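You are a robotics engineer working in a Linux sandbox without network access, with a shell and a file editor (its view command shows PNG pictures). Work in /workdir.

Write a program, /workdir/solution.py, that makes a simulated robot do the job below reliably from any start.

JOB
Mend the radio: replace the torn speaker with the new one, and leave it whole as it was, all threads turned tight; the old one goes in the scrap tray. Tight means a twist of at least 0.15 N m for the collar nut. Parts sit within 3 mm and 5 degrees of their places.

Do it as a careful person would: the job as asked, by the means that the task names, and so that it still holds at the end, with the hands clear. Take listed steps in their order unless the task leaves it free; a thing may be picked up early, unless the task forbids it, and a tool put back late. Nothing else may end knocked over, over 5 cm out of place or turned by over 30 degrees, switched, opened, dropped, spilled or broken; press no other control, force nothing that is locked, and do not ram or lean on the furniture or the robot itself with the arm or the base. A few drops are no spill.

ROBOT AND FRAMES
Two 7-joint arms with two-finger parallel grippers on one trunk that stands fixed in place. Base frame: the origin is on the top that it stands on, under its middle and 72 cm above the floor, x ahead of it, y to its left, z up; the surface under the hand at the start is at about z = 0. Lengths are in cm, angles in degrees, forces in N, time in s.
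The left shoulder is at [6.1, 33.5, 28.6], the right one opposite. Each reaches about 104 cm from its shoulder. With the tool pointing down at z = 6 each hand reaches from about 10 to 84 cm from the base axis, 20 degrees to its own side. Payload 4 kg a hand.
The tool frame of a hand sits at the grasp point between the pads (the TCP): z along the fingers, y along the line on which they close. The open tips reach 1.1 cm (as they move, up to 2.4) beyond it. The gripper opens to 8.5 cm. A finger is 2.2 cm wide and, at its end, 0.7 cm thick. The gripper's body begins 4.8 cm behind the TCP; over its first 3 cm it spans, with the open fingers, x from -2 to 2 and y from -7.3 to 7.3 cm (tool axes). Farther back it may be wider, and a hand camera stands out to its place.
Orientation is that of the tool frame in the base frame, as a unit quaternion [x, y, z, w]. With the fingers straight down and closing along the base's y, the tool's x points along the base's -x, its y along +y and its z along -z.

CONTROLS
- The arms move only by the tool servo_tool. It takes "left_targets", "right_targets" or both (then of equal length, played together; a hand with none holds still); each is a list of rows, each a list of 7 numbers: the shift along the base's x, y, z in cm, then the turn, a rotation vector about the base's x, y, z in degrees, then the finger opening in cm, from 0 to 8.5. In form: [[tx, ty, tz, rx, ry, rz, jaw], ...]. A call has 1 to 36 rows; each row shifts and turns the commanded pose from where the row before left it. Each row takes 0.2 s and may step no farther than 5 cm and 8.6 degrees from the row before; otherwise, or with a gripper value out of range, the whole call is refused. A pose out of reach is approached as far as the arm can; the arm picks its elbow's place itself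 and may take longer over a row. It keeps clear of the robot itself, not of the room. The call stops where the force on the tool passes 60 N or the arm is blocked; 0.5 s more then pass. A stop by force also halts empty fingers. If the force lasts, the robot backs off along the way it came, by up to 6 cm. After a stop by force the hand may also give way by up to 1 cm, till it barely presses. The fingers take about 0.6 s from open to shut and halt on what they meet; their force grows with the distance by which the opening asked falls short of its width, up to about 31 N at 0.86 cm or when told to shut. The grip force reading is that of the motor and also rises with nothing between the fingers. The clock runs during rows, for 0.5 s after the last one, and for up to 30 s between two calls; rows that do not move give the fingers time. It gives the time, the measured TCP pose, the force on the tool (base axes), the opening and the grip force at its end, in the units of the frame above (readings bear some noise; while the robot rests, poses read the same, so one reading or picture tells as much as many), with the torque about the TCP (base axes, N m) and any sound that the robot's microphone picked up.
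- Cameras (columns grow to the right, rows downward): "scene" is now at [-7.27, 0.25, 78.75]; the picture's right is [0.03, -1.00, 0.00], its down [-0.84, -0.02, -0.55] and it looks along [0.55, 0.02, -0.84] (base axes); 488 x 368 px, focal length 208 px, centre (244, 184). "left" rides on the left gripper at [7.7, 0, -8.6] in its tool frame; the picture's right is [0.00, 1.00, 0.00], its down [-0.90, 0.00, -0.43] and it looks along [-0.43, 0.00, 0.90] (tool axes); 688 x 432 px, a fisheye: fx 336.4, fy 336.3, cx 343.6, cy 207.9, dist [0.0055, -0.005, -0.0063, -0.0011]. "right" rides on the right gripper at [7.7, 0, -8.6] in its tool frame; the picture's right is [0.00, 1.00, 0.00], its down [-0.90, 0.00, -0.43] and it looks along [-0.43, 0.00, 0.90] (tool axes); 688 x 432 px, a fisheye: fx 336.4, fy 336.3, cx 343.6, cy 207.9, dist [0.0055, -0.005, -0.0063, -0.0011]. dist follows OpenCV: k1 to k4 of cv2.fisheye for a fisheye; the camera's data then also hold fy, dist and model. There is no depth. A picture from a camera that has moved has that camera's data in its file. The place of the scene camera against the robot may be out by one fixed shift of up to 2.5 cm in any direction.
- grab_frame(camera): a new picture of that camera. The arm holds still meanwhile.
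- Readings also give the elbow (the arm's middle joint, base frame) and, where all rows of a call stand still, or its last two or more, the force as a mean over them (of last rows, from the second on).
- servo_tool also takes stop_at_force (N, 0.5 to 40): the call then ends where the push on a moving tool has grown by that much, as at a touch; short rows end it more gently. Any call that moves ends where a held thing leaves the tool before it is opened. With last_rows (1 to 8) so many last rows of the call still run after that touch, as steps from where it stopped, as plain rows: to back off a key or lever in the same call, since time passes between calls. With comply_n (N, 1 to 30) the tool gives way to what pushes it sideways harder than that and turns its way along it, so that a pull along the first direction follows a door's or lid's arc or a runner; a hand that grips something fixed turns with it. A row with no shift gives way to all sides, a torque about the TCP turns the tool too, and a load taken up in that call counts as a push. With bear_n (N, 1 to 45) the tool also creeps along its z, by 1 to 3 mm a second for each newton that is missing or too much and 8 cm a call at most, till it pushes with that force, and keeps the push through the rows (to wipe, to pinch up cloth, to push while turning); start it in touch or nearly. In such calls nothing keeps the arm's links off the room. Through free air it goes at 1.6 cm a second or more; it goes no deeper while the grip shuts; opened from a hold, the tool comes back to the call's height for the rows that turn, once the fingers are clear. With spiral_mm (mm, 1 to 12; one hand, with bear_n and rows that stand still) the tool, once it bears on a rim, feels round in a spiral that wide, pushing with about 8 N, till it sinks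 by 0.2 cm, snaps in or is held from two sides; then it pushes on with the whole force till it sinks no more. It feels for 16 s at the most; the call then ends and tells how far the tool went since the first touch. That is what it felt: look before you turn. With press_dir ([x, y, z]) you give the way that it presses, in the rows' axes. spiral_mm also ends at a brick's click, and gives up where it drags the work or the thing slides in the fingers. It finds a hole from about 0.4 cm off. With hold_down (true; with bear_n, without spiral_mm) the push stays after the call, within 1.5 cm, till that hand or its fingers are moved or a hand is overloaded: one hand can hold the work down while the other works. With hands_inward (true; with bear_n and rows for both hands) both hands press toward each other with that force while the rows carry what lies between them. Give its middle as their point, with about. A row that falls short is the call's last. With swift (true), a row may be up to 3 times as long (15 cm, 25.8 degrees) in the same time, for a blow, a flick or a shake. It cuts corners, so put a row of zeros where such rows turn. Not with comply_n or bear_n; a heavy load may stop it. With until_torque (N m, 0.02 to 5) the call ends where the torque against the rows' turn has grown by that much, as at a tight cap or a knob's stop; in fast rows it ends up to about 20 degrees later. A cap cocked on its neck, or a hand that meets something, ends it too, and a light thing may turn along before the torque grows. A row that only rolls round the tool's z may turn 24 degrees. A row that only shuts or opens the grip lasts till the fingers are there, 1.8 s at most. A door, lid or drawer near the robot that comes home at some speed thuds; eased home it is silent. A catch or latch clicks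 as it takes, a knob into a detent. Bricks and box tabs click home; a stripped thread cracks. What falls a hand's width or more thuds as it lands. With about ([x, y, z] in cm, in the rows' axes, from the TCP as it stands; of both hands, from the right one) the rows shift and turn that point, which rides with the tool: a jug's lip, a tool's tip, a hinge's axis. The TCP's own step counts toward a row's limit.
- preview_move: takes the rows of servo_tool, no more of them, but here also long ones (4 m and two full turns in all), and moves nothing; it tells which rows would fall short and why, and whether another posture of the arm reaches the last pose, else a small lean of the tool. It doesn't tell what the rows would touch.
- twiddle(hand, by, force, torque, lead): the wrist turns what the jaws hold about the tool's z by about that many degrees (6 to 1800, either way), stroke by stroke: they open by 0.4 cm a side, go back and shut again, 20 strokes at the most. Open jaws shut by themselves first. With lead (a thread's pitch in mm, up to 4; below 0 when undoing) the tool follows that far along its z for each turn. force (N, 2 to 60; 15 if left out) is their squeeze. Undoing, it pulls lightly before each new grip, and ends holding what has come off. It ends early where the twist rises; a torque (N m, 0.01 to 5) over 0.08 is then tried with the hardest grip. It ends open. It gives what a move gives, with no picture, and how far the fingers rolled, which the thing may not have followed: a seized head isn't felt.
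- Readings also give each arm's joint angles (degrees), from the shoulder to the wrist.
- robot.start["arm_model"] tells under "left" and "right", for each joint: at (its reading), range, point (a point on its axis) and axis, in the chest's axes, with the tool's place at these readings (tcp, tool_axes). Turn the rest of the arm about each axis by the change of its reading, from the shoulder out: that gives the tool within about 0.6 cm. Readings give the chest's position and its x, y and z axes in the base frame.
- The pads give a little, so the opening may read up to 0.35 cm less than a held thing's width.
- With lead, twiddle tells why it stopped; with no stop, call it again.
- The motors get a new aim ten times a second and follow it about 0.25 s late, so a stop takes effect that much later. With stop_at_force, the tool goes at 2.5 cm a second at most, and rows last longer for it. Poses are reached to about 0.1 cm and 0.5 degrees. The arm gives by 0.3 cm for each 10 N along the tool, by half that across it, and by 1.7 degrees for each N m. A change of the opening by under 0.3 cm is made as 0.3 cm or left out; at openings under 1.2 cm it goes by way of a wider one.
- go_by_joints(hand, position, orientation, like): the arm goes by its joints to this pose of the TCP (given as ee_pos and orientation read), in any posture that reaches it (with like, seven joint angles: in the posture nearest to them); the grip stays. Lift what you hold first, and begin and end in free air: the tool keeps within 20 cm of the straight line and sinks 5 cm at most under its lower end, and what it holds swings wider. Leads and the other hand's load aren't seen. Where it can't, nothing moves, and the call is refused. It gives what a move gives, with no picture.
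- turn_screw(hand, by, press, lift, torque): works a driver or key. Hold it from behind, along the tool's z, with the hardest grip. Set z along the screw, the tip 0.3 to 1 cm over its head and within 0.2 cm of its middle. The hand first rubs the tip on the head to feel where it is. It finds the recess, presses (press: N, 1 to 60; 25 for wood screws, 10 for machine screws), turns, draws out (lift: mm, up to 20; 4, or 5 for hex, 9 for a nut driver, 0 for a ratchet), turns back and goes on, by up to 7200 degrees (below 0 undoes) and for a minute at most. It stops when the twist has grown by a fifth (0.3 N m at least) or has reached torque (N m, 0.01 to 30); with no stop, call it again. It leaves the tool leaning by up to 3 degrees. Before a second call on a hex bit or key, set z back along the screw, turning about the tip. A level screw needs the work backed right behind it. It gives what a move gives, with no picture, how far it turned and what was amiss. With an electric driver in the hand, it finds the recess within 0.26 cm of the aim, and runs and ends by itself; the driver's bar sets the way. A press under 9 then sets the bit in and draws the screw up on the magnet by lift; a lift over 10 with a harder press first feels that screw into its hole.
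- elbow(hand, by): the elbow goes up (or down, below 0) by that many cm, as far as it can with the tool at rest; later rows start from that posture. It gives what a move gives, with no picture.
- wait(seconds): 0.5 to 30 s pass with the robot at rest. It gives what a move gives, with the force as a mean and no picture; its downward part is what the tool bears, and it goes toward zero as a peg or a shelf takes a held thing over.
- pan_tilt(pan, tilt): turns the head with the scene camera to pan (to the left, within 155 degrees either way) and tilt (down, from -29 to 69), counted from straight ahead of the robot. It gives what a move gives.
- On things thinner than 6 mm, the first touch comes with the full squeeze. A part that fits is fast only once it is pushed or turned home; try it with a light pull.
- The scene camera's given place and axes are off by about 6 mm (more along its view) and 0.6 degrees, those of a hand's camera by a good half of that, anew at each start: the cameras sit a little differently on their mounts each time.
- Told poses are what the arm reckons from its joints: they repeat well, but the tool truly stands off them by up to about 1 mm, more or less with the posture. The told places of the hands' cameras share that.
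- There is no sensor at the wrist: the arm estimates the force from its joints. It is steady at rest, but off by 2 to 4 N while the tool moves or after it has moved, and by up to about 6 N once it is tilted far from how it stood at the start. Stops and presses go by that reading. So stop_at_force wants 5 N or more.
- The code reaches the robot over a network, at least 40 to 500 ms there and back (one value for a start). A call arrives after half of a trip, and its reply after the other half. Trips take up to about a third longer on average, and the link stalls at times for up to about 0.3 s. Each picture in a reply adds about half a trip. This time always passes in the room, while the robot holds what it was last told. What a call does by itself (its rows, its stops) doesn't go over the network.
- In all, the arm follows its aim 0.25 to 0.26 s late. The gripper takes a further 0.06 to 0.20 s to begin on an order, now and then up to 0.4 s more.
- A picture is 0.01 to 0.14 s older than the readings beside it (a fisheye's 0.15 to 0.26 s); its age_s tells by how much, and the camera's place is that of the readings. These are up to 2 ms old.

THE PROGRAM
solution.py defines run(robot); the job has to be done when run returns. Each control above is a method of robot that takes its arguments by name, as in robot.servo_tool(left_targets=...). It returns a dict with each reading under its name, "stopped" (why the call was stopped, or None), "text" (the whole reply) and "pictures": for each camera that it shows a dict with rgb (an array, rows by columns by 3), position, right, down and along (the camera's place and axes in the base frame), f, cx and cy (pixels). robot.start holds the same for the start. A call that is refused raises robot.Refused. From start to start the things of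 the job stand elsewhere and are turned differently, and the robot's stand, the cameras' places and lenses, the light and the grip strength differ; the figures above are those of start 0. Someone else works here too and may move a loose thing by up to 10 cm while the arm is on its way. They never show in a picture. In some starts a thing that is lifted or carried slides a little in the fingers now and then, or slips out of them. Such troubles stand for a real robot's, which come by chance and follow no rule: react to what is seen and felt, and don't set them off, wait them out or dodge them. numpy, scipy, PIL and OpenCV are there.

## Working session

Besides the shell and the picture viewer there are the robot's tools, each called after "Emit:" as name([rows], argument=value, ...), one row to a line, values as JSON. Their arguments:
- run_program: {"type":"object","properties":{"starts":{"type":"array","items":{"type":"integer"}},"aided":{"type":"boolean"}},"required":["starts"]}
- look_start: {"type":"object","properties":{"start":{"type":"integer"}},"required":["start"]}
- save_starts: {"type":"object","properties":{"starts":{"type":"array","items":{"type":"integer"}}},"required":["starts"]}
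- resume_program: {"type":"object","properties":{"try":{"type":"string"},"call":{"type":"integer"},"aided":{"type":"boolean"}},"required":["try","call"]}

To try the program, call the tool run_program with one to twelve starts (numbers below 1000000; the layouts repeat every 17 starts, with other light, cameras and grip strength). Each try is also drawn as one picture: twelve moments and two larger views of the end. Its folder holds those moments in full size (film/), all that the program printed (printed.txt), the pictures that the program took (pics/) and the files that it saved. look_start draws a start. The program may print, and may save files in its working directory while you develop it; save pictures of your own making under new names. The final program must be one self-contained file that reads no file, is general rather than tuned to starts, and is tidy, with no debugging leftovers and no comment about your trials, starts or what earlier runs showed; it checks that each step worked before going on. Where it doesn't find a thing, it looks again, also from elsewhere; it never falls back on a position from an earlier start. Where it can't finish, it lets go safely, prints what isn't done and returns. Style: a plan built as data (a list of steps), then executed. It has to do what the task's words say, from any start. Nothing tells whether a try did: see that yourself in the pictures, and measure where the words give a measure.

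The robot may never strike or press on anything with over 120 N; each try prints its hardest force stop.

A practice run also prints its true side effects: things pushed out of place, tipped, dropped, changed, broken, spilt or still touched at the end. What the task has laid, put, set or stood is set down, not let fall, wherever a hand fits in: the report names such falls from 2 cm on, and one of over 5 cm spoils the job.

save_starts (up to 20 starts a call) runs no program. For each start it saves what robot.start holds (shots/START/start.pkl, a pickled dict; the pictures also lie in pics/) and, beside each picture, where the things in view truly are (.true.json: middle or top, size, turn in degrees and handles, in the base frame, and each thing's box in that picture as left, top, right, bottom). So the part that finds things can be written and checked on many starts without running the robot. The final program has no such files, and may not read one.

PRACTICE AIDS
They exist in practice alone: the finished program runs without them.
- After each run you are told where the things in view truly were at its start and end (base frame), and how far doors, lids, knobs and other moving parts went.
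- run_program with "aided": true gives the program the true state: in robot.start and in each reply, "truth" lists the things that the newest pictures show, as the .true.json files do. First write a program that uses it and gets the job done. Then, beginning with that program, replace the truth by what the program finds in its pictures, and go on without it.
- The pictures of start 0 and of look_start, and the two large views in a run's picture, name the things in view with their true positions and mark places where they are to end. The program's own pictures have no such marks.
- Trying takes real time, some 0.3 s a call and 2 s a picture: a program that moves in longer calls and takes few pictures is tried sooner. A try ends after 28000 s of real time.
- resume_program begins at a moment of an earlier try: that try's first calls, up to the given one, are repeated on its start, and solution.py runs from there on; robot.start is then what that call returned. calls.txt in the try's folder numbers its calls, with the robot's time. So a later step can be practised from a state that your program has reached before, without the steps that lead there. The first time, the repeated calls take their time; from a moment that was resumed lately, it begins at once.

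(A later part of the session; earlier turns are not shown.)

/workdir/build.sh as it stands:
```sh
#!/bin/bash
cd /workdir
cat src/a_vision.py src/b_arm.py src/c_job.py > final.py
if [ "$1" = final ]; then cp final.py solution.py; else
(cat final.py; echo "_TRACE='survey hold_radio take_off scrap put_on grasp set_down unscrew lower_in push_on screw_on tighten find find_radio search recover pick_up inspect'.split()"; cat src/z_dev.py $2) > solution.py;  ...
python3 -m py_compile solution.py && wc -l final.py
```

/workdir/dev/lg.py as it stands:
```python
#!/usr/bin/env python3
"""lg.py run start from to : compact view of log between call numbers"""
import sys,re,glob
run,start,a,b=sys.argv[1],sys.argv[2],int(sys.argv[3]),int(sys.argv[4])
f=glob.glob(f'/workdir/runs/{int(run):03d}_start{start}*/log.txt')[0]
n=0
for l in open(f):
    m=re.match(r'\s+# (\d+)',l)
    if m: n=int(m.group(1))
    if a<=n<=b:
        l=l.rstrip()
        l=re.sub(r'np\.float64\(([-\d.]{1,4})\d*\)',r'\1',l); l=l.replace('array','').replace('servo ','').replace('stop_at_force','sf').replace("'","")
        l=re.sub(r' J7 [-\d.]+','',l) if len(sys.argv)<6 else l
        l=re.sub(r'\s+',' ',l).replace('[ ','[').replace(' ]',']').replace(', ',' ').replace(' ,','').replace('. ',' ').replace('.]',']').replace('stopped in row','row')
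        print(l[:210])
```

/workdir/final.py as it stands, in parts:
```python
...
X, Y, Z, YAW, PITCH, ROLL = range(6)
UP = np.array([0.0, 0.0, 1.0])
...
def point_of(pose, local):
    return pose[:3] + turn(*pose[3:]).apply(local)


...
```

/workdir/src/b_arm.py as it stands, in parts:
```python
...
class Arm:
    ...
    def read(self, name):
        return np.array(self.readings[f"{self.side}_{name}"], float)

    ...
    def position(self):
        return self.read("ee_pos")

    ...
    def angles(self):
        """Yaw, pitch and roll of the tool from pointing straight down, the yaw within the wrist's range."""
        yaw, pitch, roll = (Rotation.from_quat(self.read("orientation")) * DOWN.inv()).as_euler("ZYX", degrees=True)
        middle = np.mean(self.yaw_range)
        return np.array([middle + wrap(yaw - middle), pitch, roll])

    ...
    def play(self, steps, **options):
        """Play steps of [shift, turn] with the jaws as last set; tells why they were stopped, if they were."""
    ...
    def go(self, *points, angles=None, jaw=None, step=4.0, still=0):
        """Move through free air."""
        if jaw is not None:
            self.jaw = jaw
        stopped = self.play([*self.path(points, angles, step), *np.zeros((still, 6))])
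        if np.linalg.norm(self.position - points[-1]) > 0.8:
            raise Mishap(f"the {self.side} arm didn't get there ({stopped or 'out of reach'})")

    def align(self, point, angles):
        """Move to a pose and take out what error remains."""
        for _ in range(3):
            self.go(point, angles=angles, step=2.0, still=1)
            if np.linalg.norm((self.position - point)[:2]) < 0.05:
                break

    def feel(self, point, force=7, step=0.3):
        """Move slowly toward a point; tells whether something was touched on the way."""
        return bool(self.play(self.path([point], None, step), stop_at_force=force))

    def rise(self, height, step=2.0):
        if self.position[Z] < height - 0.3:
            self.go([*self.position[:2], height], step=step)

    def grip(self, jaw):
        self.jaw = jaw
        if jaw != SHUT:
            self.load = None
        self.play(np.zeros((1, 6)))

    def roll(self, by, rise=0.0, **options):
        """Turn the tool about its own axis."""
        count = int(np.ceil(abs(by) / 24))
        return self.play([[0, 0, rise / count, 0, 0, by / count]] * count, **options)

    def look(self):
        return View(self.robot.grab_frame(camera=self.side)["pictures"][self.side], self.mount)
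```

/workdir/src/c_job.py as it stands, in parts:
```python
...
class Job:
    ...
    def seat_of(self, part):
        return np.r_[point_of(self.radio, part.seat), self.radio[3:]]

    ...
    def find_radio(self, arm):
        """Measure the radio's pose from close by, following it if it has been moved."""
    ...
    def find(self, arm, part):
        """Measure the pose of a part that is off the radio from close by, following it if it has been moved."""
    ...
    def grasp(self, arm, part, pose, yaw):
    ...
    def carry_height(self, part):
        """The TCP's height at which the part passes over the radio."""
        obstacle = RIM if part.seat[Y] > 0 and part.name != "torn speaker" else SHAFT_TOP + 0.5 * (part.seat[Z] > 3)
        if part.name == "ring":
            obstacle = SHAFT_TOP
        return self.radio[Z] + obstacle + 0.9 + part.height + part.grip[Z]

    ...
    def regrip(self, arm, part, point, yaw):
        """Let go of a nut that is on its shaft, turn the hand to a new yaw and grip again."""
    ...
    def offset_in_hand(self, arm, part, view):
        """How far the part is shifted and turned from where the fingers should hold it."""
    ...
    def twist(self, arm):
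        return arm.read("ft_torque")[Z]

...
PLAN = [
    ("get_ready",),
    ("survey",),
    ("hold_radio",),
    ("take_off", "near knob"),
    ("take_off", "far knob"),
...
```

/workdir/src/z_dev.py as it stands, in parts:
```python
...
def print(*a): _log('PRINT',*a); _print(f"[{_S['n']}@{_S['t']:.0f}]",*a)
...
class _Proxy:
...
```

```bash
cd /workdir && dev/lg.py 17 7 1 24 | grep -v "^ # [0-9]* [0-9]* [rl]" | cut -c1-170; echo ...; dev/lg.py 17 7 272 312
```

```text
> survey
> search radio
 # 5 PIC right
 TRUE new speaker (44.5 32.8 2.7) -162.0 0
 TRUE radio front (42.0 17.0 6.5) -90.0 0
 TRUE collar nut (39.4 11.4 6.8) -90.0 0
 TRUE radio knob (39.4 11.4 8.6) -90.0 0
 TRUE collar nut (44.6 11.4 6.8) -90.0 0
 TRUE radio knob (44.6 11.4 8.6) -90.0 0
 TRUE radio case (42.4 17.0 5.1) -90.0 0
 TRUE scrap tray (46.5 -13.0 2.6) -90.0 0
 = detect FRONT [(([42.43 16.48 5.41 0.18 0  0]) 0.95) (([40.58 21.71 1.34 90.27 0  0]) 0.17)]
 # 10 PIC right
 # 12 PIC right
 # 14 PIC right
 = calibrate None
PRINT survey : the pictures of the radio disagree
> survey
> search radio
 # 16 PIC right
 = detect FRONT [(([42.38 16.5  5.44 0.14 0  0]) 0.92) (([40.55 21.8  1.3  89.95 0  0]) 0.15)]
 # 21 PIC right
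 # 23 PIC right
...
 # 272 PIC right
 TRUE speaker ring (42.1 20.8 5.1) -105.0 0
 = fit CASE (([41.89 16.65 5.75 -0.18 0  0]) 0.85)
> put_on front
> find_radio
 # 273 477 r 2 [-0.06 0.02 -0.03 -0.29] -> [45.37 16.7 16.18] [-0.5 -0.2 -0.3] F [0.9 -0.6 0.2] Tz -0.08 gap 8.48 0.0
 # 274 PIC right
 = fit CASE (([41.87 16.65 5.75 -0.12 0  0]) 0.84)
> find front
 # 275 478 r 5 [-13.43 6.09 -2.53 0.46] -> [31.93 22.77 13.6] [-0.1 -0.1 0.1] F [-1.2 -0.3 1.4] Tz -0.06 gap 8.48 0.1
 # 276 PIC right
 = detect FRONT [(([28.36 22.77 1.95 0.45 0  0]) 0.92) (([28.33 26.68 1.95 0.45 0  0]) 0.36)]
> grasp front
 # 277 480 r 1 [-3.56 -1.2 0.05 0.56] -> [28.38 21.5 13.65] [0.6 0.2 0.1] F [-2.1 0.7 3.7] Tz -0.11 gap 3.04 0.0
 # 278 482 r 5 [-0.01 0.07 -7.08 -0.13] -> [28.38 21.59 6.54] [0.5 0.3 0.1] F [-1.1 0.1 3.4] Tz 0.08 gap 3.04 0.2
 # 279 483 r 4 [-0.01 -0.02 -1.99 0] {sf: 9} -> [28.39 21.62 4.56] [0.6 0.2 0.1] F [-2.6 0.6 1.7] Tz -0.06 gap 3.04 0.0
 # 280 484 r 1 [-0.02 -0.05 -0.01 -0.13] -> [28.43 21.51 4.57] [0.6 0.1 -0.5] F [-2.5 0.7 2.2] Tz -0.07 gap 3.04 0.1
 # 281 485 r 1 [0 0 0 0] -> [28.43 21.52 4.57] [0.6 0.1 -0.5] F [-2.4 0.7 2.2] Tz -0.07 gap 0.0 28.7
 # 282 486 r 1 [0 0 0 0] -> [28.43 21.52 4.57] [0.6 0.1 -0.5] F [-2.4 0.7 2.2] Tz -0.07 gap 1.0 0.1
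PRINT put_on front: the fingers missed the front
> put_on front
> find_radio
 # 283 487 r 5 [0 0 9.08 0] -> [28.36 21.51 13.68] [0.6 0.1 -0.3] F [-2.6 -0.3 2.1] Tz -0.05 gap 1.0 0.0
 # 284 489 r 6 [17.01 -4.87 2.47 -0.7] -> [45.41 16.62 16.09] [-0.2 -0.2 0] F [-3.0 0.2 2.1] Tz -0.14 gap 8.52 0.0
 # 285 PIC right
 TRUE radio front (27.1 29.4 2.3) -89.0 0
 = fit CASE (([41.93 16.65 5.75 -0.14 0  0]) 0.79)
> find front
 # 286 491 r 5 [-13.55 6.15 -2.44 0.23] -> [31.74 22.86 13.65] [-0.2 -0.3 0] F [-1.5 -0.7 2.4] Tz -0.15 gap 8.52 0.1
 # 287 PIC right
 = detect FRONT [(([26.93 29.29 1.95 1.24 0  0]) 0.94) (([26.8  35.22 1.95 1.19 0  0]) 0.11)]
 # 288 492 r 3 [-1.31 6.43 0 0.23] -> [30.45 29.28 13.65] [0.3 0.3 0.3] F [-2.0 -0.9 3.1] Tz -0.16 gap 8.52 0.1
 # 289 PIC right
 = detect FRONT [(([27.03 29.24 1.95 1.12 0  0]) 0.93) (([27.19 19.96 1.95 1.12 0  0]) 0.03)]
> grasp front
 # 290 494 r 1 [-3.4 -1.24 0 0.77] -> [27.13 27.94 13.64] [0.7 0.1 -0.1] F [-1.1 -1.7 2.3] Tz -0.02 gap 3.0 0.1
 # 291 496 r 5 [-0.08 0.1 -7.07 0.43] -> [27.04 28.11 6.62] [1.1 0 -0.1] F [-0.9 -0.1 1.4] Tz 0.03 gap 3.0 0.1
 # 292 496 r 2 [0.01 -0.07 -0.05 -0.03] -> [27.02 28.04 6.58] [1.1 0 -0.1] F [-1.2 -0.4 1.1] Tz -0.19 gap 3.0 0.0
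 # 293 498 r 5 [0.03 -0 -2.03 0] {sf: 9} -> [27.12 28.0 4.48] [1.1 0 -0.2] F [-2.0 -0.4 2.1] Tz 0.0 gap 3.0 0.0
 # 294 499 r 1 [-0.07 0.04 0.07 -0.03] -> [26.97 28.07 4.52] [1.1 0 -0.1] F [-2.0 -0.3 2.0] Tz -0.04 gap 3.0 0.0
 # 295 500 r 1 [0 0 0 0] -> [27.02 28.09 4.56] [1.1 -0.1 0.3] F [-1.3 -0.5 2.1] Tz -0.18 gap 1.8 40.0
 # 296 503 r 11 [14.91 -12.64 8.69 -1.28] -> [41.93 15.31 13.3] [-0.2 0.1 -0.2] F [-0.3 -1.1 1.3] Tz -0.05 gap 1.8 39.7
 # 297 PIC right
 TRUE radio front (42.1 16.5 11.1) -90.0 1
 = fit FRONT (([41.92 16.4  10.75 -0.16 0.15 -0.23]) 0.38)
 = fit FRONT (([41.97 16.43 10.7  -0  0.11 -0.23]) 0.18)
> set_down front
 # 298 505 r 8 [-13.49 6.17 -7.55 0.09] -> [28.41 21.54 5.69] [-0 -0.1 0.3] F [-2.6 -0.3 1.1] Tz -0.08 gap 1.8 39.2
 # 299 507 r 5 [0.03 -0.06 -1.34 0] {sf: 7} -> [28.47 21.5 4.51] [-0 -0.2 0.5] F [-2.1 -1.6 4.9] Tz 0.06 gap 1.8 40.0
 # 300 508 r 1 [0 0 0 0] -> [28.47 21.48 4.34] [-0.1 -0.2 0.5] F [-0.7 -0.8 0.5] Tz 0.0 gap 3.0 0.1
 # 301 510 r 5 [0 0 9.31 0] -> [28.48 21.48 13.71] [-0 -0.2 0.5] F [0.0 0.2 0.1] Tz -0.2 gap 3.0 0.0
PRINT put_on front: the front has slid in the fingers
> put_on front
> find_radio
 # 302 511 r 6 [16.95 -4.84 2.44 -0.14] -> [45.42 16.59 16.1] [-0.1 0.1 -0.2] F [-0.1 -0.4 2.5] Tz -0.17 gap 8.52 0.0
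 # 303 PIC right
 TRUE radio front (28.7 22.7 2.3) -90.0 0
 = fit CASE (([41.9  16.67 5.75 -0.08 0  0]) 0.87)
> find front
 # 304 513 r 5 [-13.47 6.09 -2.45 0.11] -> [31.93 22.78 13.71] [-0.1 -0 -0.2] F [0.0 0.1 0.4] Tz -0.16 gap 8.52 0.0
 # 305 PIC right
 = detect FRONT [(([28.54 22.58 1.95 0.02 0  0]) 0.92) (([34.78 22.52 1.95 -0.95 0  0]) 0.07)]
> grasp front
 # 306 514 r 1 [-3.39 -1.4 -0.06 0.13] -> [28.52 21.31 13.67] [0 0.3 0.3] F [-1.2 0.3 1.0] Tz -0.25 gap 3.0 0.0
 # 307 516 r 5 [0.02 0.07 -7.1 0.02] -> [28.52 21.4 6.46] [0 -0.2 -0.1] F [-2.1 0.1 2.4] Tz -0.1 gap 3.0 0.1
 # 308 518 r 4 [0.02 -0.02 -1.91 0] {sf: 9} -> [28.51 21.35 4.53] [0 -0.2 -0.1] F [-1.2 -1.4 1.9] Tz -0.11 gap 3.0 0.1
 # 309 518 r 1 [0.03 0.03 0.02 0.02] -> [28.55 21.42 4.54] [0.1 -0.2 -0.1] F [-1.8 -1.8 1.8] Tz -0.11 gap 3.0 0.0
 # 310 519 r 1 [0 0 0 0] -> [28.57 21.42 4.57] [0.1 -0.2 -0] F [-1.8 -1.1 1.3] Tz -0.04 gap 1.8 40.6
 # 311 522 r 9 [13.33 -5.95 8.68 -0.2] -> [41.98 15.45 13.28] [0.1 -0.1 -0.1] F [0.5 0.1 0.5] Tz -0.06 gap 1.8 39.6
 # 312 PIC right
 TRUE radio front (42.0 16.6 11.0) -90.0 0
 = fit FRONT (([41.86 16.53 10.71 -0.01 -0.3  -0.11]) 0.44)
 = fit FRONT (([41.88 16.54 10.68 0.02 -0.11 -0.11]) 0.35)
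> lower_in front
```

```bash
cd /workdir && for r in 005 014 015; do echo "== $r"; grep -n twiddle runs/${r}_start0/calls.txt | cut -c1-260 | head -8; grep -i -E "rolled|twist|stroke" runs/${r}_start0/printed.txt | cut -c1-400 | head -6; done
```

```text
== 005
47:47 86.6 s twiddle
49:49 117.2 s twiddle
51:51 147.4 s twiddle
53:53 177.7 s twiddle
55:55 208.0 s twiddle
57:57 237.7 s twiddle
59:59 267.7 s twiddle
61:61 297.7 s twiddle
tw t 86.6 right [39.6, 11.43, 9.05] rv [ 0.4 -0.5 59.1] F [-0.2, 1.5, -1.4] T [-0.08, -0.13, -0.07] gap 3.92 0.0 J7 158.5 stop  {'fingers rolled': -180.0, 'strokes': 3}
tw t 117.2 right [39.54, 11.27, 9.15] rv [ 0.5 -0.4 59.1] F [0.3, 0.2, -0.6] T [0.13, 0.0, -0.13] gap 3.84 0.1 J7 157.6 stop  {'fingers rolled': -180.0, 'strokes': 3}
tw t 147.4 right [39.52, 11.24, 9.14] rv [ 0.5 -0.1 59. ] F [0.0, 0.0, 0.5] T [0.05, 0.01, -0.06] gap 3.84 0.1 J7 156.9 stop  {'fingers rolled': -180.0, 'strokes': 3}
tw t 177.7 right [39.56, 11.29, 9.25] rv [ 0.4  0.4 58.7] F [0.5, 0.3, -0.3] T [0.07, 0.05, -0.07] gap 3.84 0.1 J7 156.5 stop  {'fingers rolled': -180.0, 'strokes': 3}
tw t 208.0 right [39.53, 11.26, 9.25] rv [ 0.2  0.1 58.7] F [0.4, 0.7, -1.0] T [-0.01, 0.01, -0.01] gap 3.84 0.0 J7 155.9 stop  {'fingers rolled': -180.0, 'strokes': 3}
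tw t 237.7 right [39.51, 11.26, 9.36] rv [ 0.2 -0.2 58.6] F [0.6, 0.4, -0.9] T [0.07, 0.11, -0.05] gap 3.84 0.0 J7 155.2 stop  {'fingers rolled': -180.0, 'strokes': 3}
== 014
47:47 86.6 s twiddle
49:49 117.2 s twiddle
51:51 147.4 s twiddle
53:53 177.7 s twiddle
55:55 208.0 s twiddle
57:57 237.7 s twiddle
59:59 267.7 s twiddle
61:61 297.7 s twiddle
tw t 759.0 right [39.53, 11.38, 8.86] rv [   0.3    0.3 -129.8] F [1.0, 0.9, -0.8] T [-0.03, 0.12, -0.05] gap 3.84 0.1 J7 -24.9 stop  {'fingers rolled': 60.0, 'strokes': 1}
== 015
47:47 86.6 s twiddle
49:49 117.2 s twiddle
51:51 147.4 s twiddle
53:53 177.7 s twiddle
55:55 208.0 s twiddle
57:57 237.7 s twiddle
59:59 267.7 s twiddle
61:61 297.7 s twiddle
tw t 786.8 right [39.55, 11.38, 8.88] rv [ -0.   -0.5 154.3] F [-0.7, 0.8, 0.3] T [-0.07, 0.0, -0.09] gap 3.89 0.1 J7 -42.6 stop  {'fingers rolled': 60.0, 'strokes': 1}
```

```bash
cd /workdir && ls runs/017_start5/pics | sed -n '1,200p' | grep png | tr '\n' ' '; cat mont.py; cat dev/t1.py | head -40; cat dev/draw.py
```

```text
000_left.png 000_right.png 000_scene.png 006_right.png 013_right.png 015_right.png 018_right.png 020_right.png 023_right.png 027_left.png 029_left.png 032_left.png 035_left.png 037_left.png 042_right.png 060_right.png 063_right.png 081_right.png 083_right.png 148_right.png 150_right.png 210_right.png 215_right.png 231_right.png 233_right.png 247_right.png 249_right.png 251_right.png 253_right.png 269_left.png 271_left.png 281_left.png 289_left.png 293_right.png 295_right.png 302_right.png 311_right.png 313_right.png 316_right.png 323_right.png 331_right.png 335_left.png 339_right.png 341_right.png 349_right.png 420_right.png 422_right.png 424_right.png 435_right.png 438_right.png 440_right.png 442_right.png 444_right.png 446_right.png 448_right.png 454_right.png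 456_right.png 458_right.png 460_right.png 466_right.png 469_right.png 471_right.png 473_right.png 479_right.png 481_right.png 483_right.png 485_right.png import sys,cv2,numpy as np
# mont.py out cols scale rot files...
out,cols,sc,rot=sys.argv[1],int(sys.argv[2]),float(sys.argv[3]),int(sys.argv[4])
ims=[]
for f in sys.argv[5:]:
    im=cv2.imread(f)
    if rot: im=im[::-1,::-1].copy()
    im=cv2.resize(im,(int(688*sc),int(432*sc)),interpolation=cv2.INTER_CUBIC if sc>1 else cv2.INTER_AREA)
    cv2.putText(im,f.split('/')[-1],(3,14),0,0.5,(0,255,0),1)
    ims.append(im)
while len(ims)%cols: ims.append(np.zeros_like(ims[0]))
cv2.imwrite(out,np.vstack([np.hstack(ims[i:i+cols]) for i in range(0,len(ims),cols)]))
import sys,glob,time; sys.path.insert(0,'/workdir'); sys.path.insert(0,'/workdir/src')
from a_vision import *
from vis0 import load
np.set_printoptions(precision=2,suppress=True,linewidth=200)
M={'right':np.array([-0.053,0.033,-0.463,0.067,0.037,0.22]),'left':np.array([0.094,-0.122,-0.674,0.027,0.322,-0.025])}
def V(f,m=None): 
    f=f if f.startswith('runs') else 'runs/%s_start0/pics/%s.png'%tuple(f.split('/'))
    return View(load(f),M['left' if 'left' in f else 'right'] if m is None else m)
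def P(*a): return np.array(list(a)+[0]*(6-len(a)),float)
def show(tag,r,t): print(tag,' | '.join(f'{p[:4]} {s:.2f}' for p,s in r),f'{time.time()-t:.2f}s')
if __name__=='__main__':
    for s in (0,2,3,5,7,10):
        z=np.zeros(6); d=f'runs/016_start{s}/pics/'; L=sorted(glob.glob(d+'*_left.png'))[1:]; R=sorted(glob.glob(d+'*_right.png'))[1:]
        t=time.time(); r=detect(V(R[1],z),FRONT,P(40,15,5),22,range(0,360,10),[X,Y,Z,YAW]); show(f'{s} front',r,t)
        p=r[0][0].copy(); p[Z]=6.2
        t=time.time(); mr=calibrate([V(f,z) for f in R[2:]],p); ml=calibrate([V(f,z) for f in L[1:]],p); print('  cal',mr,ml,time.time()-t)
        t=time.time(); show('  tray',detect(V(R[0],mr[0]),TRAY,P(40,-5,4),22,range(0,180,10)),t)
        t=time.time(); show('  new',detect(V(L[0],ml[0]),NEW_SPEAKER,P(42,30,4.1),22),t)
        t=time.time(); show('  knob',detect(V(R[5],mr[0]),KNOB,P(42,12,9.5),6),t)
        t=time.time(); show('  nut none',detect(V(R[1],mr[0]),NUT,P(42,12,2.4),15),t)
        t=time.time(); show('  ring none',detect(V(R[1],mr[0]),RING,P(42,12,2.2),15),t)
from t1 import *
def tile(v,look,pose,tag='',size=330):
    e=look.edges
    pts,_=v.edges(e,pose[:3],turn(*pose[3:])); uv=v.project(pts); m=v.match(look,e,pose,4)
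    r=((uv-m[0])*m[1]).sum(1); ok=m[2]&(abs(r-np.median(r[m[2]] if m[2].any() else 0))<1.3)
    c=(uv.min(0)+uv.max(0))/2; h=np.ptp(uv,axis=0).max()*0.75; k=size/(2*h)
    A=np.array([[-k,0,size/2+k*c[0]],[0,-k,size/2+k*c[1]]])
    im=cv2.warpAffine(np.ascontiguousarray(v.picture['rgb'][:,:,::-1]),A,(size,size),flags=cv2.INTER_CUBIC)
    for p,o in zip(uv,ok): cv2.circle(im,tuple(int(x) for x in np.round(A@[*p,1])),1,(0,255,0) if o else (255,0,255),-1)
    cv2.putText(im,f'{tag} {ok.mean():.2f}',(2,12),0,0.45,(255,255,0),1); return im
def sheet(T,out='m1.png',cols=4):
    while len(T)%cols: T.append(np.zeros_like(T[0]))
    cv2.imwrite(out,np.vstack([np.hstack(T[i:i+cols]) for i in range(0,len(T),cols)]))
if __name__=='__main__':
    T=[]
    for s in (0,2,5,10):
        z=np.zeros(6); d=f'runs/016_start{s}/pics/'; L=sorted(glob.glob(d+'*_left.png'))[1:]; R=sorted(glob.glob(d+'*_right.png'))[1:]
        r=detect(V(R[1],z),FRONT,P(40,15,5),22,range(0,360,10),[X,Y,Z,YAW]);p=r[0][0].copy(); p[Z]=6.2
        mr=calibrate([V(f,z) for f in R[2:]],p)[0]; ml=calibrate([V(f,z) for f in L[1:]],p)[0]
        v=V(R[0],mr); T.append(tile(v,TRAY,detect(v,TRAY,P(46,-13,4),3,[0])[0][0],s))
        v=V(L[0],ml); T.append(tile(v,NEW_SPEAKER,detect(v,NEW_SPEAKER,P(42,30,4.1),22)[0][0]))
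        v=V(R[5],mr); T.append(tile(v,KNOB,detect(v,KNOB,P(42,12,9.5),6)[0][0]))
        v=V(R[2],mr); T.append(tile(v,FRONT,detect(v,FRONT,p,3)[0][0]))
    sheet(T)
```

```bash
cd /workdir && python3 mont.py m1.png 2 1.0 1 runs/017_start5/pics/{424,440,293,295}_right.png
```

```text
(no output)
```

View /workdir/m1.png

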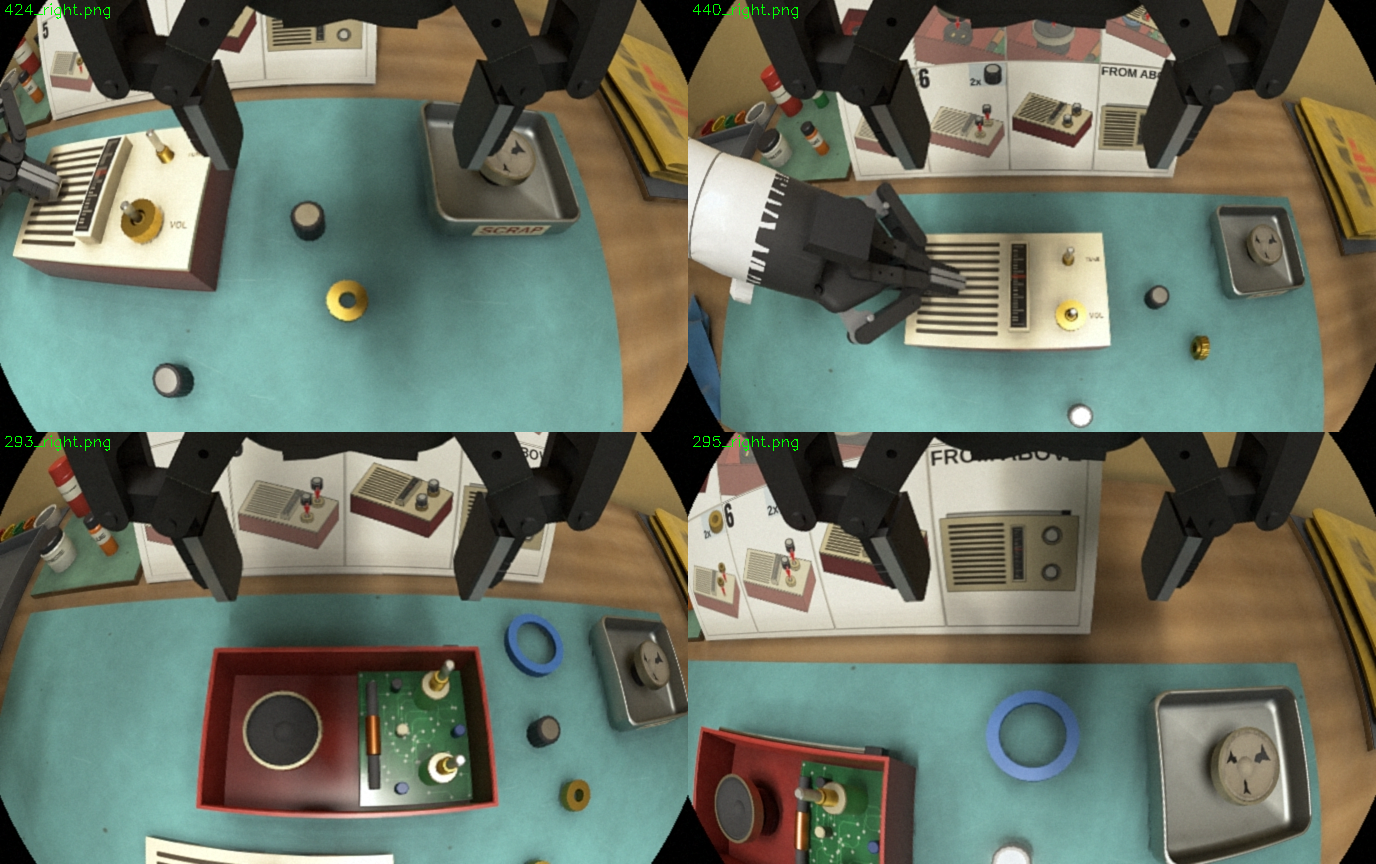

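```bash
cd /workdir && for s in 2 7; do grep -B1 -A4 "^> tighten near" runs/017_start$s/log.txt | cut -c1-150; done; sed -n 1,12p runs/017_start2/calls.txt; grep -n "^34[0-9] " runs/017_start2/calls.txt
cat > dev/x1.py <<'EOF'

def run(robot):
    r=_Proxy(robot); job=Job(r); arm=job.right
    for i in range(3):
        rep=r.twiddle(hand='right',by=120,force=20,torque=0.25,lead=1)
        print(rep['text'][:900] if i==0 else rep['text'][:400]); print({k:v for k,v in rep.items() if not k.startswith(('left','right','chest','head','text','pictures','truth'))})
EOF
./build.sh dev dev/x1.py
```

```text
  # 341 658 r servo 8 [   0.      0.     -0.05 -180.  ]  -> [39.43, 11.18, 8.75] [-105.2    0.4   -0.1] F [-3.0, -4.1, -0.4] Tz -0.15 gap 2.52 29.2 J7
> tighten near nut
  # 342 662 r servo 9 [  0.     0.     0.   180.44]  -> [39.41, 11.37, 8.73] [75.6  0.1 -0.2] F [2.3, -0.3, 0.3] Tz -0.05 gap 3.51 0.0 J7 159.0  
  # 343 663 r servo 1 [-0.06  0.04  0.05 -0.39]  -> [39.22, 11.46, 8.77] [75.1 -0.  -0.2] F [1.7, -0.6, 2.3] Tz 0.04 gap 3.51 0.0 J7 158.3  
  # 344 665 r servo 1 [0. 0. 0. 0.]  -> [39.36, 11.4, 8.81] [75.   0.  -0.4] F [3.1, 0.6, 1.7] Tz 0.01 gap 2.52 29.8 J7 158.3  
  # 345 666 r servo 1 [ 0.  0.  0. -5.]  -> [39.37, 11.4, 8.81] [70.  -0.  -0.2] F [0.2, -2.7, 0.1] Tz -0.04 gap 2.52 29.2 J7 153.8  
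  # 375 652 r servo 8 [   0.      0.     -0.05 -180.  ]  -> [39.35, 11.1, 8.76] [-105.4    0.4    0. ] F [0.5, -0.3, 2.3] Tz -0.26 gap 2.52 39.9 J7 52
> tighten near nut
  # 376 655 r servo 9 [  0.     0.     0.   180.25]  -> [39.39, 11.09, 8.69] [74.9  0.  -0.3] F [-0.2, -0.8, 1.4] Tz -0.17 gap 3.52 0.1 J7 158.2  
  # 377 656 r servo 1 [-0.06 -0.02  0.11 -0.  ]  -> [39.2, 11.12, 8.8] [75.  -0.1  0.3] F [-0.1, 0.6, 1.4] Tz -0.1 gap 3.52 0.0 J7 158.3  
  # 378 657 r servo 1 [0. 0. 0. 0.]  -> [39.34, 11.06, 8.8] [74.9 -0.2  0. ] F [2.5, 0.4, 1.5] Tz -0.21 gap 2.52 39.9 J7 158.2  
  # 379 658 r servo 1 [ 0.  0.  0. -5.]  -> [39.34, 11.07, 8.8] [70.2  0.   0. ] F [2.1, -0.3, 1.3] Tz -0.1 gap 2.52 39.6 J7 153.8  
1 1.1 s servo_tool
2 4.4 s go_by_joints
3 5.5 s servo_tool
4 7.3 s servo_tool
5 7.5 s grab_frame
6 10.3 s servo_tool
7 13.1 s servo_tool
8 14.5 s servo_tool
9 16.2 s servo_tool
10 16.4 s grab_frame
11 19.7 s servo_tool
12 19.9 s grab_frame
340:340 655.2 s servo_tool
341:341 658.1 s servo_tool
342:342 662.4 s servo_tool
343:343 663.3 s servo_tool
344:344 664.8 s servo_tool
345:345 665.8 s servo_tool
346:346 666.7 s servo_tool
347:347 667.6 s servo_tool
348:348 668.6 s servo_tool
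349:349 669.5 s servo_tool
771 final.py
```

```bash
cd /workdir && cat > dev/x1.py <<'EOF'

def run(robot):
    r=_Proxy(robot); job=Job(r); arm=job.right
    for a,*b in PLAN[:4]:
        for _ in range(3):
            try: getattr(job,a)(*b); break
            except Mishap as e: print(e)
    part=job.parts['near nut']; job.find_radio(arm)
    point=point_of(job.seat_of(part),part.grip)
    def loosen(tag):
        y=arm.angles[0]; T=[job.twist(arm)]
        for _ in range(12): arm.roll(2.5); T.append(job.twist(arm))
        print(tag,'loosen',np.array(T)-T[0]); arm.roll(60)
    def flat():
        best=None
        for y in (-45,-35,-25):
            job.regrip(arm,part,point,job.radio[YAW]+y); g=arm.gap
            if best is None or g<best[0]: best=(g,y)
        job.regrip(arm,part,point,job.radio[YAW]+best[1])
    job.grasp(arm,part,job.seat_of(part),job.radio[YAW]-45)
    loosen('orig')
    for tq in (0.2,0.25):
        rep=r.twiddle(hand='right',by=240,force=20,torque=tq,lead=1); arm.readings.update(rep); arm.load=None
        print(tq,rep['text'].split('\n')[0][:500],{k:v for k,v in rep.items() if not k.startswith(('left','right','chest','head','text','pictures','truth'))})
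        flat(); loosen('twiddle')
    job.regrip(arm,part,point,job.radio[YAW]+45)
    T=[job.twist(arm)]
    for _ in range(40): arm.roll(-5); T.append(job.twist(arm))
    print('cam',np.array(T)-T[0]); flat(); loosen('cam')
    job.regrip(arm,part,point,job.radio[YAW]+45); arm.roll(-150)
    arm.grip(3.6); arm.rise(job.travel)
    part=job.parts['near knob']; job.find_radio(arm); job.find(arm,part); job.grasp(arm,part,part.pose,-15)
    point=point_of(job.seat_of(part),part.grip); h=job.carry_height(part)
    arm.go([*arm.position[:2],h],[*point[:2],h],angles=[-15],still=1)
    shift,_=job.offset_in_hand(arm,part,arm.look()); point=point-shift
    for off in (0.3,0.2,0.1,0):
        arm.align(point+[off,0,2.0],[-15]); arm.feel(point-0.3*UP,force=7); a=arm.position-point
        arm.play(np.zeros((2,6)),bear_n=18)
        print('knob',off,a,arm.position-point,arm.read('ft_force'),arm.readings.get('heard'))
        arm.play([[0,0,0.3,0,0,0]]*8); print('   ',arm.readings.get('heard'))
EOF
./build.sh dev dev/x1.py
```

```text
771 final.py
```

Emit:
run_program(starts=[2,7], aided=true)

```text
start 2: the program ran to its end; ended at 310 s after 225 calls; force stops 0; side effects: rd front is still touched; rd knob is still touched; picture: runs/018_start2/film.png
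truly, at the start (base frame, cm): new speaker middle [49.0, 34.2, 2.7], turned -61.0 degrees; radio front middle [42.0, 17.0, 6.5], turned -90.0 degrees; collar nut middle [39.4, 11.4, 6.8], turned -90.0 degrees; radio knob middle [39.4, 11.4, 8.6], turned -90.0 degrees; collar nut middle [44.6, 11.4, 6.8], turned -90.0 degrees; radio knob middle [44.6, 11.4, 8.6], turned -90.0 degrees; scrap tray top [46.5, -13.0, 1.6], turned -90.0 degrees; radio case middle [42.4, 17.0, 5.1], turned -90.0 degrees; scrap tray middle [46.5, -13.0, 2.6], turned -90.0 degrees; glue tube middle [63.0, 45.0, 4.2], turned -90.0 degrees; teal work mat middle [38.0, 17.0, 0.6], turned -90.0 degrees; paste jar middle [63.0, 54.0, 3.6], turned -90.0 degrees; flux bottle middle [73.5, 42.7, 4.7], turned -90.0 degrees; radio leaflet middle [66.4, 16.6, 13.3], turned -89.0 degrees; supplies mat middle [68.0, 49.5, 0.6], turned -90.0 degrees; solder tube middle [73.5, 49.5, 4.7], turned -90.0 degrees
truly, at the end (base frame, cm): new speaker middle [49.0, 34.2, 2.6], turned -61.0 degrees; radio front middle [42.1, 17.0, 6.5], turned -90.0 degrees; collar nut middle [39.4, 11.4, 6.8], turned -95.0 degrees; radio knob middle [39.3, 11.4, 11.0], turned -90.0 degrees; collar nut middle [44.6, 11.3, 6.8], turned -90.0 degrees; radio knob middle [44.6, 11.3, 8.5], turned -90.0 degrees; scrap tray top [46.5, -13.0, 1.6], turned -90.0 degrees; radio case middle [42.4, 17.0, 5.1], turned -90.0 degrees; teal work mat middle [38.0, 17.0, 0.6], turned -90.0 degrees; radio leaflet middle [66.4, 16.6, 13.3], turned -89.0 degrees; scrap tray middle [46.5, -13.0, 2.6], turned -90.0 degrees; glue tube middle [63.0, 45.0, 4.2], turned -90.0 degrees; flux bottle middle [73.5, 42.7, 4.7], turned -90.0 degrees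; paste jar middle [63.0, 54.0, 3.6], turned -90.0 degrees; supplies mat middle [68.0, 49.5, 0.6], turned -90.0 degrees; solder tube middle [73.5, 49.5, 4.7], turned -90.0 degrees
[67@100] orig loosen [ 0.   -0.17 -0.33 -0.27 -0.26 -0.27 -0.15  0.02  0.03 -0.07 -0.15 -0.12 -0.27]
[69@115] 0.2 t: 115.0 {'stopped': 'the twist at the wrist rose to the torque asked for', 't': 115.0, 'fingers rolled': 73.0, 'strokes': 3}
[93@141] twiddle loosen [ 0.   -0.01  0.07  0.02  0.15  0.18  0.15  0.23  0.11  0.08  0.22  0.2   0.11]
[95@157] 0.25 t: 156.8 {'stopped': 'the twist at the wrist rose to the torque asked for', 't': 156.8, 'fingers rolled': 79.0, 'strokes': 3}
[119@182] twiddle loosen [ 0.   -0.22  0.07 -0.03 -0.12 -0.13  0.06  0.27  0.09  0.1   0.14  0.07  0.1 ]
[163@225] cam [ 0.   -0.05  0.04 -0.11 -0.13  0.06 -0.06 -0.09 -0.01  0.06  0.04  0.15  0.06 -0.09 -0.06 -0.12  0.14  0.16  0.19  0.14  0.09  0.31  0.    0.03 -0.04  0.21  0.21  0.22  0.16  0.12  0.01  0.07  0.28  0.23  0.21  0.08 -0.12 -0.04  0.26  0.22  0.17]
[187@253] cam loosen [ 0.   -0.1  -0.13 -0.27 -0.14 -0.16 -0.15 -0.05 -0.1   0.05  0.06 -0.06 -0.04]
[210@286] knob 0.3 [ 0.15 -0.02  1.06] [ 0.17 -0.02  1.09] [-3.6 -5.5 17.1] None
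[211@288]     None
[215@293] knob 0.2 [ 0.14 -0.01  1.07] [0.15 0.01 1.09] [-3.4 -4.1 15.9] None
[216@296]     None
[219@300] knob 0.1 [0.08 0.03 1.16] [0.11 0.02 1.13] [-2.  -3.4 15.1] None
[220@302]     None
[224@307] knob 0 [ 0.03 -0.02  1.13] [ 0.08 -0.    1.08] [-3.5 -4.1 17.4] None
[225@310]     None

start 7: the program crashed; ended at 265 s after 220 calls; force stops 0; side effects: rd front is still touched; rd knob is still touched; picture: runs/018_start7/film.png
truly, at the start (base frame, cm): new speaker middle [44.5, 32.8, 2.7], turned -162.0 degrees; radio front middle [42.0, 17.0, 6.5], turned -90.0 degrees; collar nut middle [39.4, 11.4, 6.8], turned -90.0 degrees; radio knob middle [39.4, 11.4, 8.6], turned -90.0 degrees; collar nut middle [44.6, 11.4, 6.8], turned -90.0 degrees; radio knob middle [44.6, 11.4, 8.6], turned -90.0 degrees; scrap tray top [46.5, -13.0, 1.6], turned -90.0 degrees; scrap tray middle [46.5, -13.0, 2.6], turned -90.0 degrees; radio case middle [42.4, 17.0, 5.1], turned -90.0 degrees; teal work mat middle [38.0, 17.0, 0.6], turned -90.0 degrees; glue tube middle [63.0, 45.0, 4.2], turned -90.0 degrees; radio leaflet middle [67.5, 15.8, 13.3], turned -90.0 degrees; paste jar middle [63.0, 54.0, 3.6], turned -90.0 degrees; flux bottle middle [73.5, 42.7, 4.7], turned -90.0 degrees; supplies mat middle [68.0, 49.5, 0.6], turned -90.0 degrees; solder tube middle [73.5, 49.5, 4.7], turned -90.0 degrees
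truly, at the end (base frame, cm): new speaker middle [44.5, 32.8, 2.6], turned -162.0 degrees; radio front middle [41.9, 16.8, 6.5], turned -91.0 degrees; collar nut middle [39.2, 11.2, 6.8], turned -103.0 degrees; radio knob middle [39.5, 11.0, 11.9], turned -91.0 degrees; collar nut middle [44.4, 11.1, 6.8], turned -91.0 degrees; radio knob middle [44.4, 11.1, 8.5], turned -91.0 degrees; scrap tray top [46.5, -13.0, 1.6], turned -90.0 degrees; radio case middle [42.2, 16.7, 5.1], turned -91.0 degrees; teal work mat middle [38.0, 17.0, 0.6], turned -90.0 degrees; radio leaflet middle [67.5, 15.8, 13.3], turned -90.0 degrees; scrap tray middle [46.5, -13.0, 2.6], turned -90.0 degrees; glue tube middle [63.0, 45.0, 4.2], turned -90.0 degrees; flux bottle middle [73.5, 42.7, 4.7], turned -90.0 degrees; paste jar middle [63.0, 54.0, 3.6], turned -90.0 degrees; supplies mat middle [68.0, 49.5, 0.6], turned -90.0 degrees; solder tube middle [73.5, 49.5, 4.7], turned -90.0 degrees
[67@90] orig loosen [ 0.   -0.13  0.01 -0.08 -0.05 -0.05  0.    0.01  0.1  -0.18  0.04 -0.03  0.  ]
[69@106] 0.2 t: 105.5 {'stopped': 'the twist at the wrist rose to the torque asked for', 't': 105.5, 'fingers rolled': 73.0, 'strokes': 3}
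[93@127] twiddle loosen [ 0.   -0.08  0.01 -0.08  0.04  0.03  0.08  0.    0.08  0.04  0.04 -0.05  0.03]
[95@142] 0.25 t: 142.2 {'stopped': 'the twist at the wrist rose to the torque asked for', 't': 142.2, 'fingers rolled': 73.0, 'strokes': 3}
[119@164] twiddle loosen [ 0.   -0.23 -0.26 -0.2  -0.09 -0.06 -0.1  -0.15 -0.11 -0.19 -0.11 -0.25 -0.07]
[163@199] cam [0.   0.28 0.15 0.22 0.25 0.32 0.2  0.17 0.14 0.22 0.24 0.16 0.16 0.23 0.21 0.25 0.23 0.51 0.48 0.4  0.72 0.51 0.73 0.62 0.44 0.42 0.34 0.48 0.72 0.62 0.28 0.44 0.21 0.46 0.71 0.66 0.59 0.27 0.22 0.4  0.68]
[187@223] cam loosen [ 0.   -0.33 -0.49 -0.66 -0.62 -0.57 -0.48 -0.53 -0.43 -0.42 -0.45 -0.2  -0.36]
[212@253] knob 0.3 [0.1  0.04 1.12] [0.15 0.06 0.19] [-1.6  0.3  2.4] None
[213@255]     None
[218@262] knob 0.2 [0.03 0.05 0.08] [ 0.09  0.06 -0.07] [-2.5 -3.1 15.2] snap
[219@264]     None
Traceback (most recent call last):
  File "solution.py", line 859, in run
    arm.align(point+[off,0,2.0],[-15]); arm.feel(point-0.3*UP,force=7); a=arm.position-point
    ~~~~~~~~~^^^^^^^^^^^^^^^^^^^^^^^^^
  File "solution.py", line 285, in align
    self.go(point, angles=angles, step=2.0, still=1)
    ~~~~~~~^^^^^^^^^^^^^^^^^^^^^^^^^^^^^^^^^^^^^^^^^
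  File "solution.py", line 280, in go
    raise Mishap(f"the {self.side} arm didn't get there ({stopped or 'out of reach'})")
<run_path>.Mishap: the right arm didn't get there (out of reach)
```

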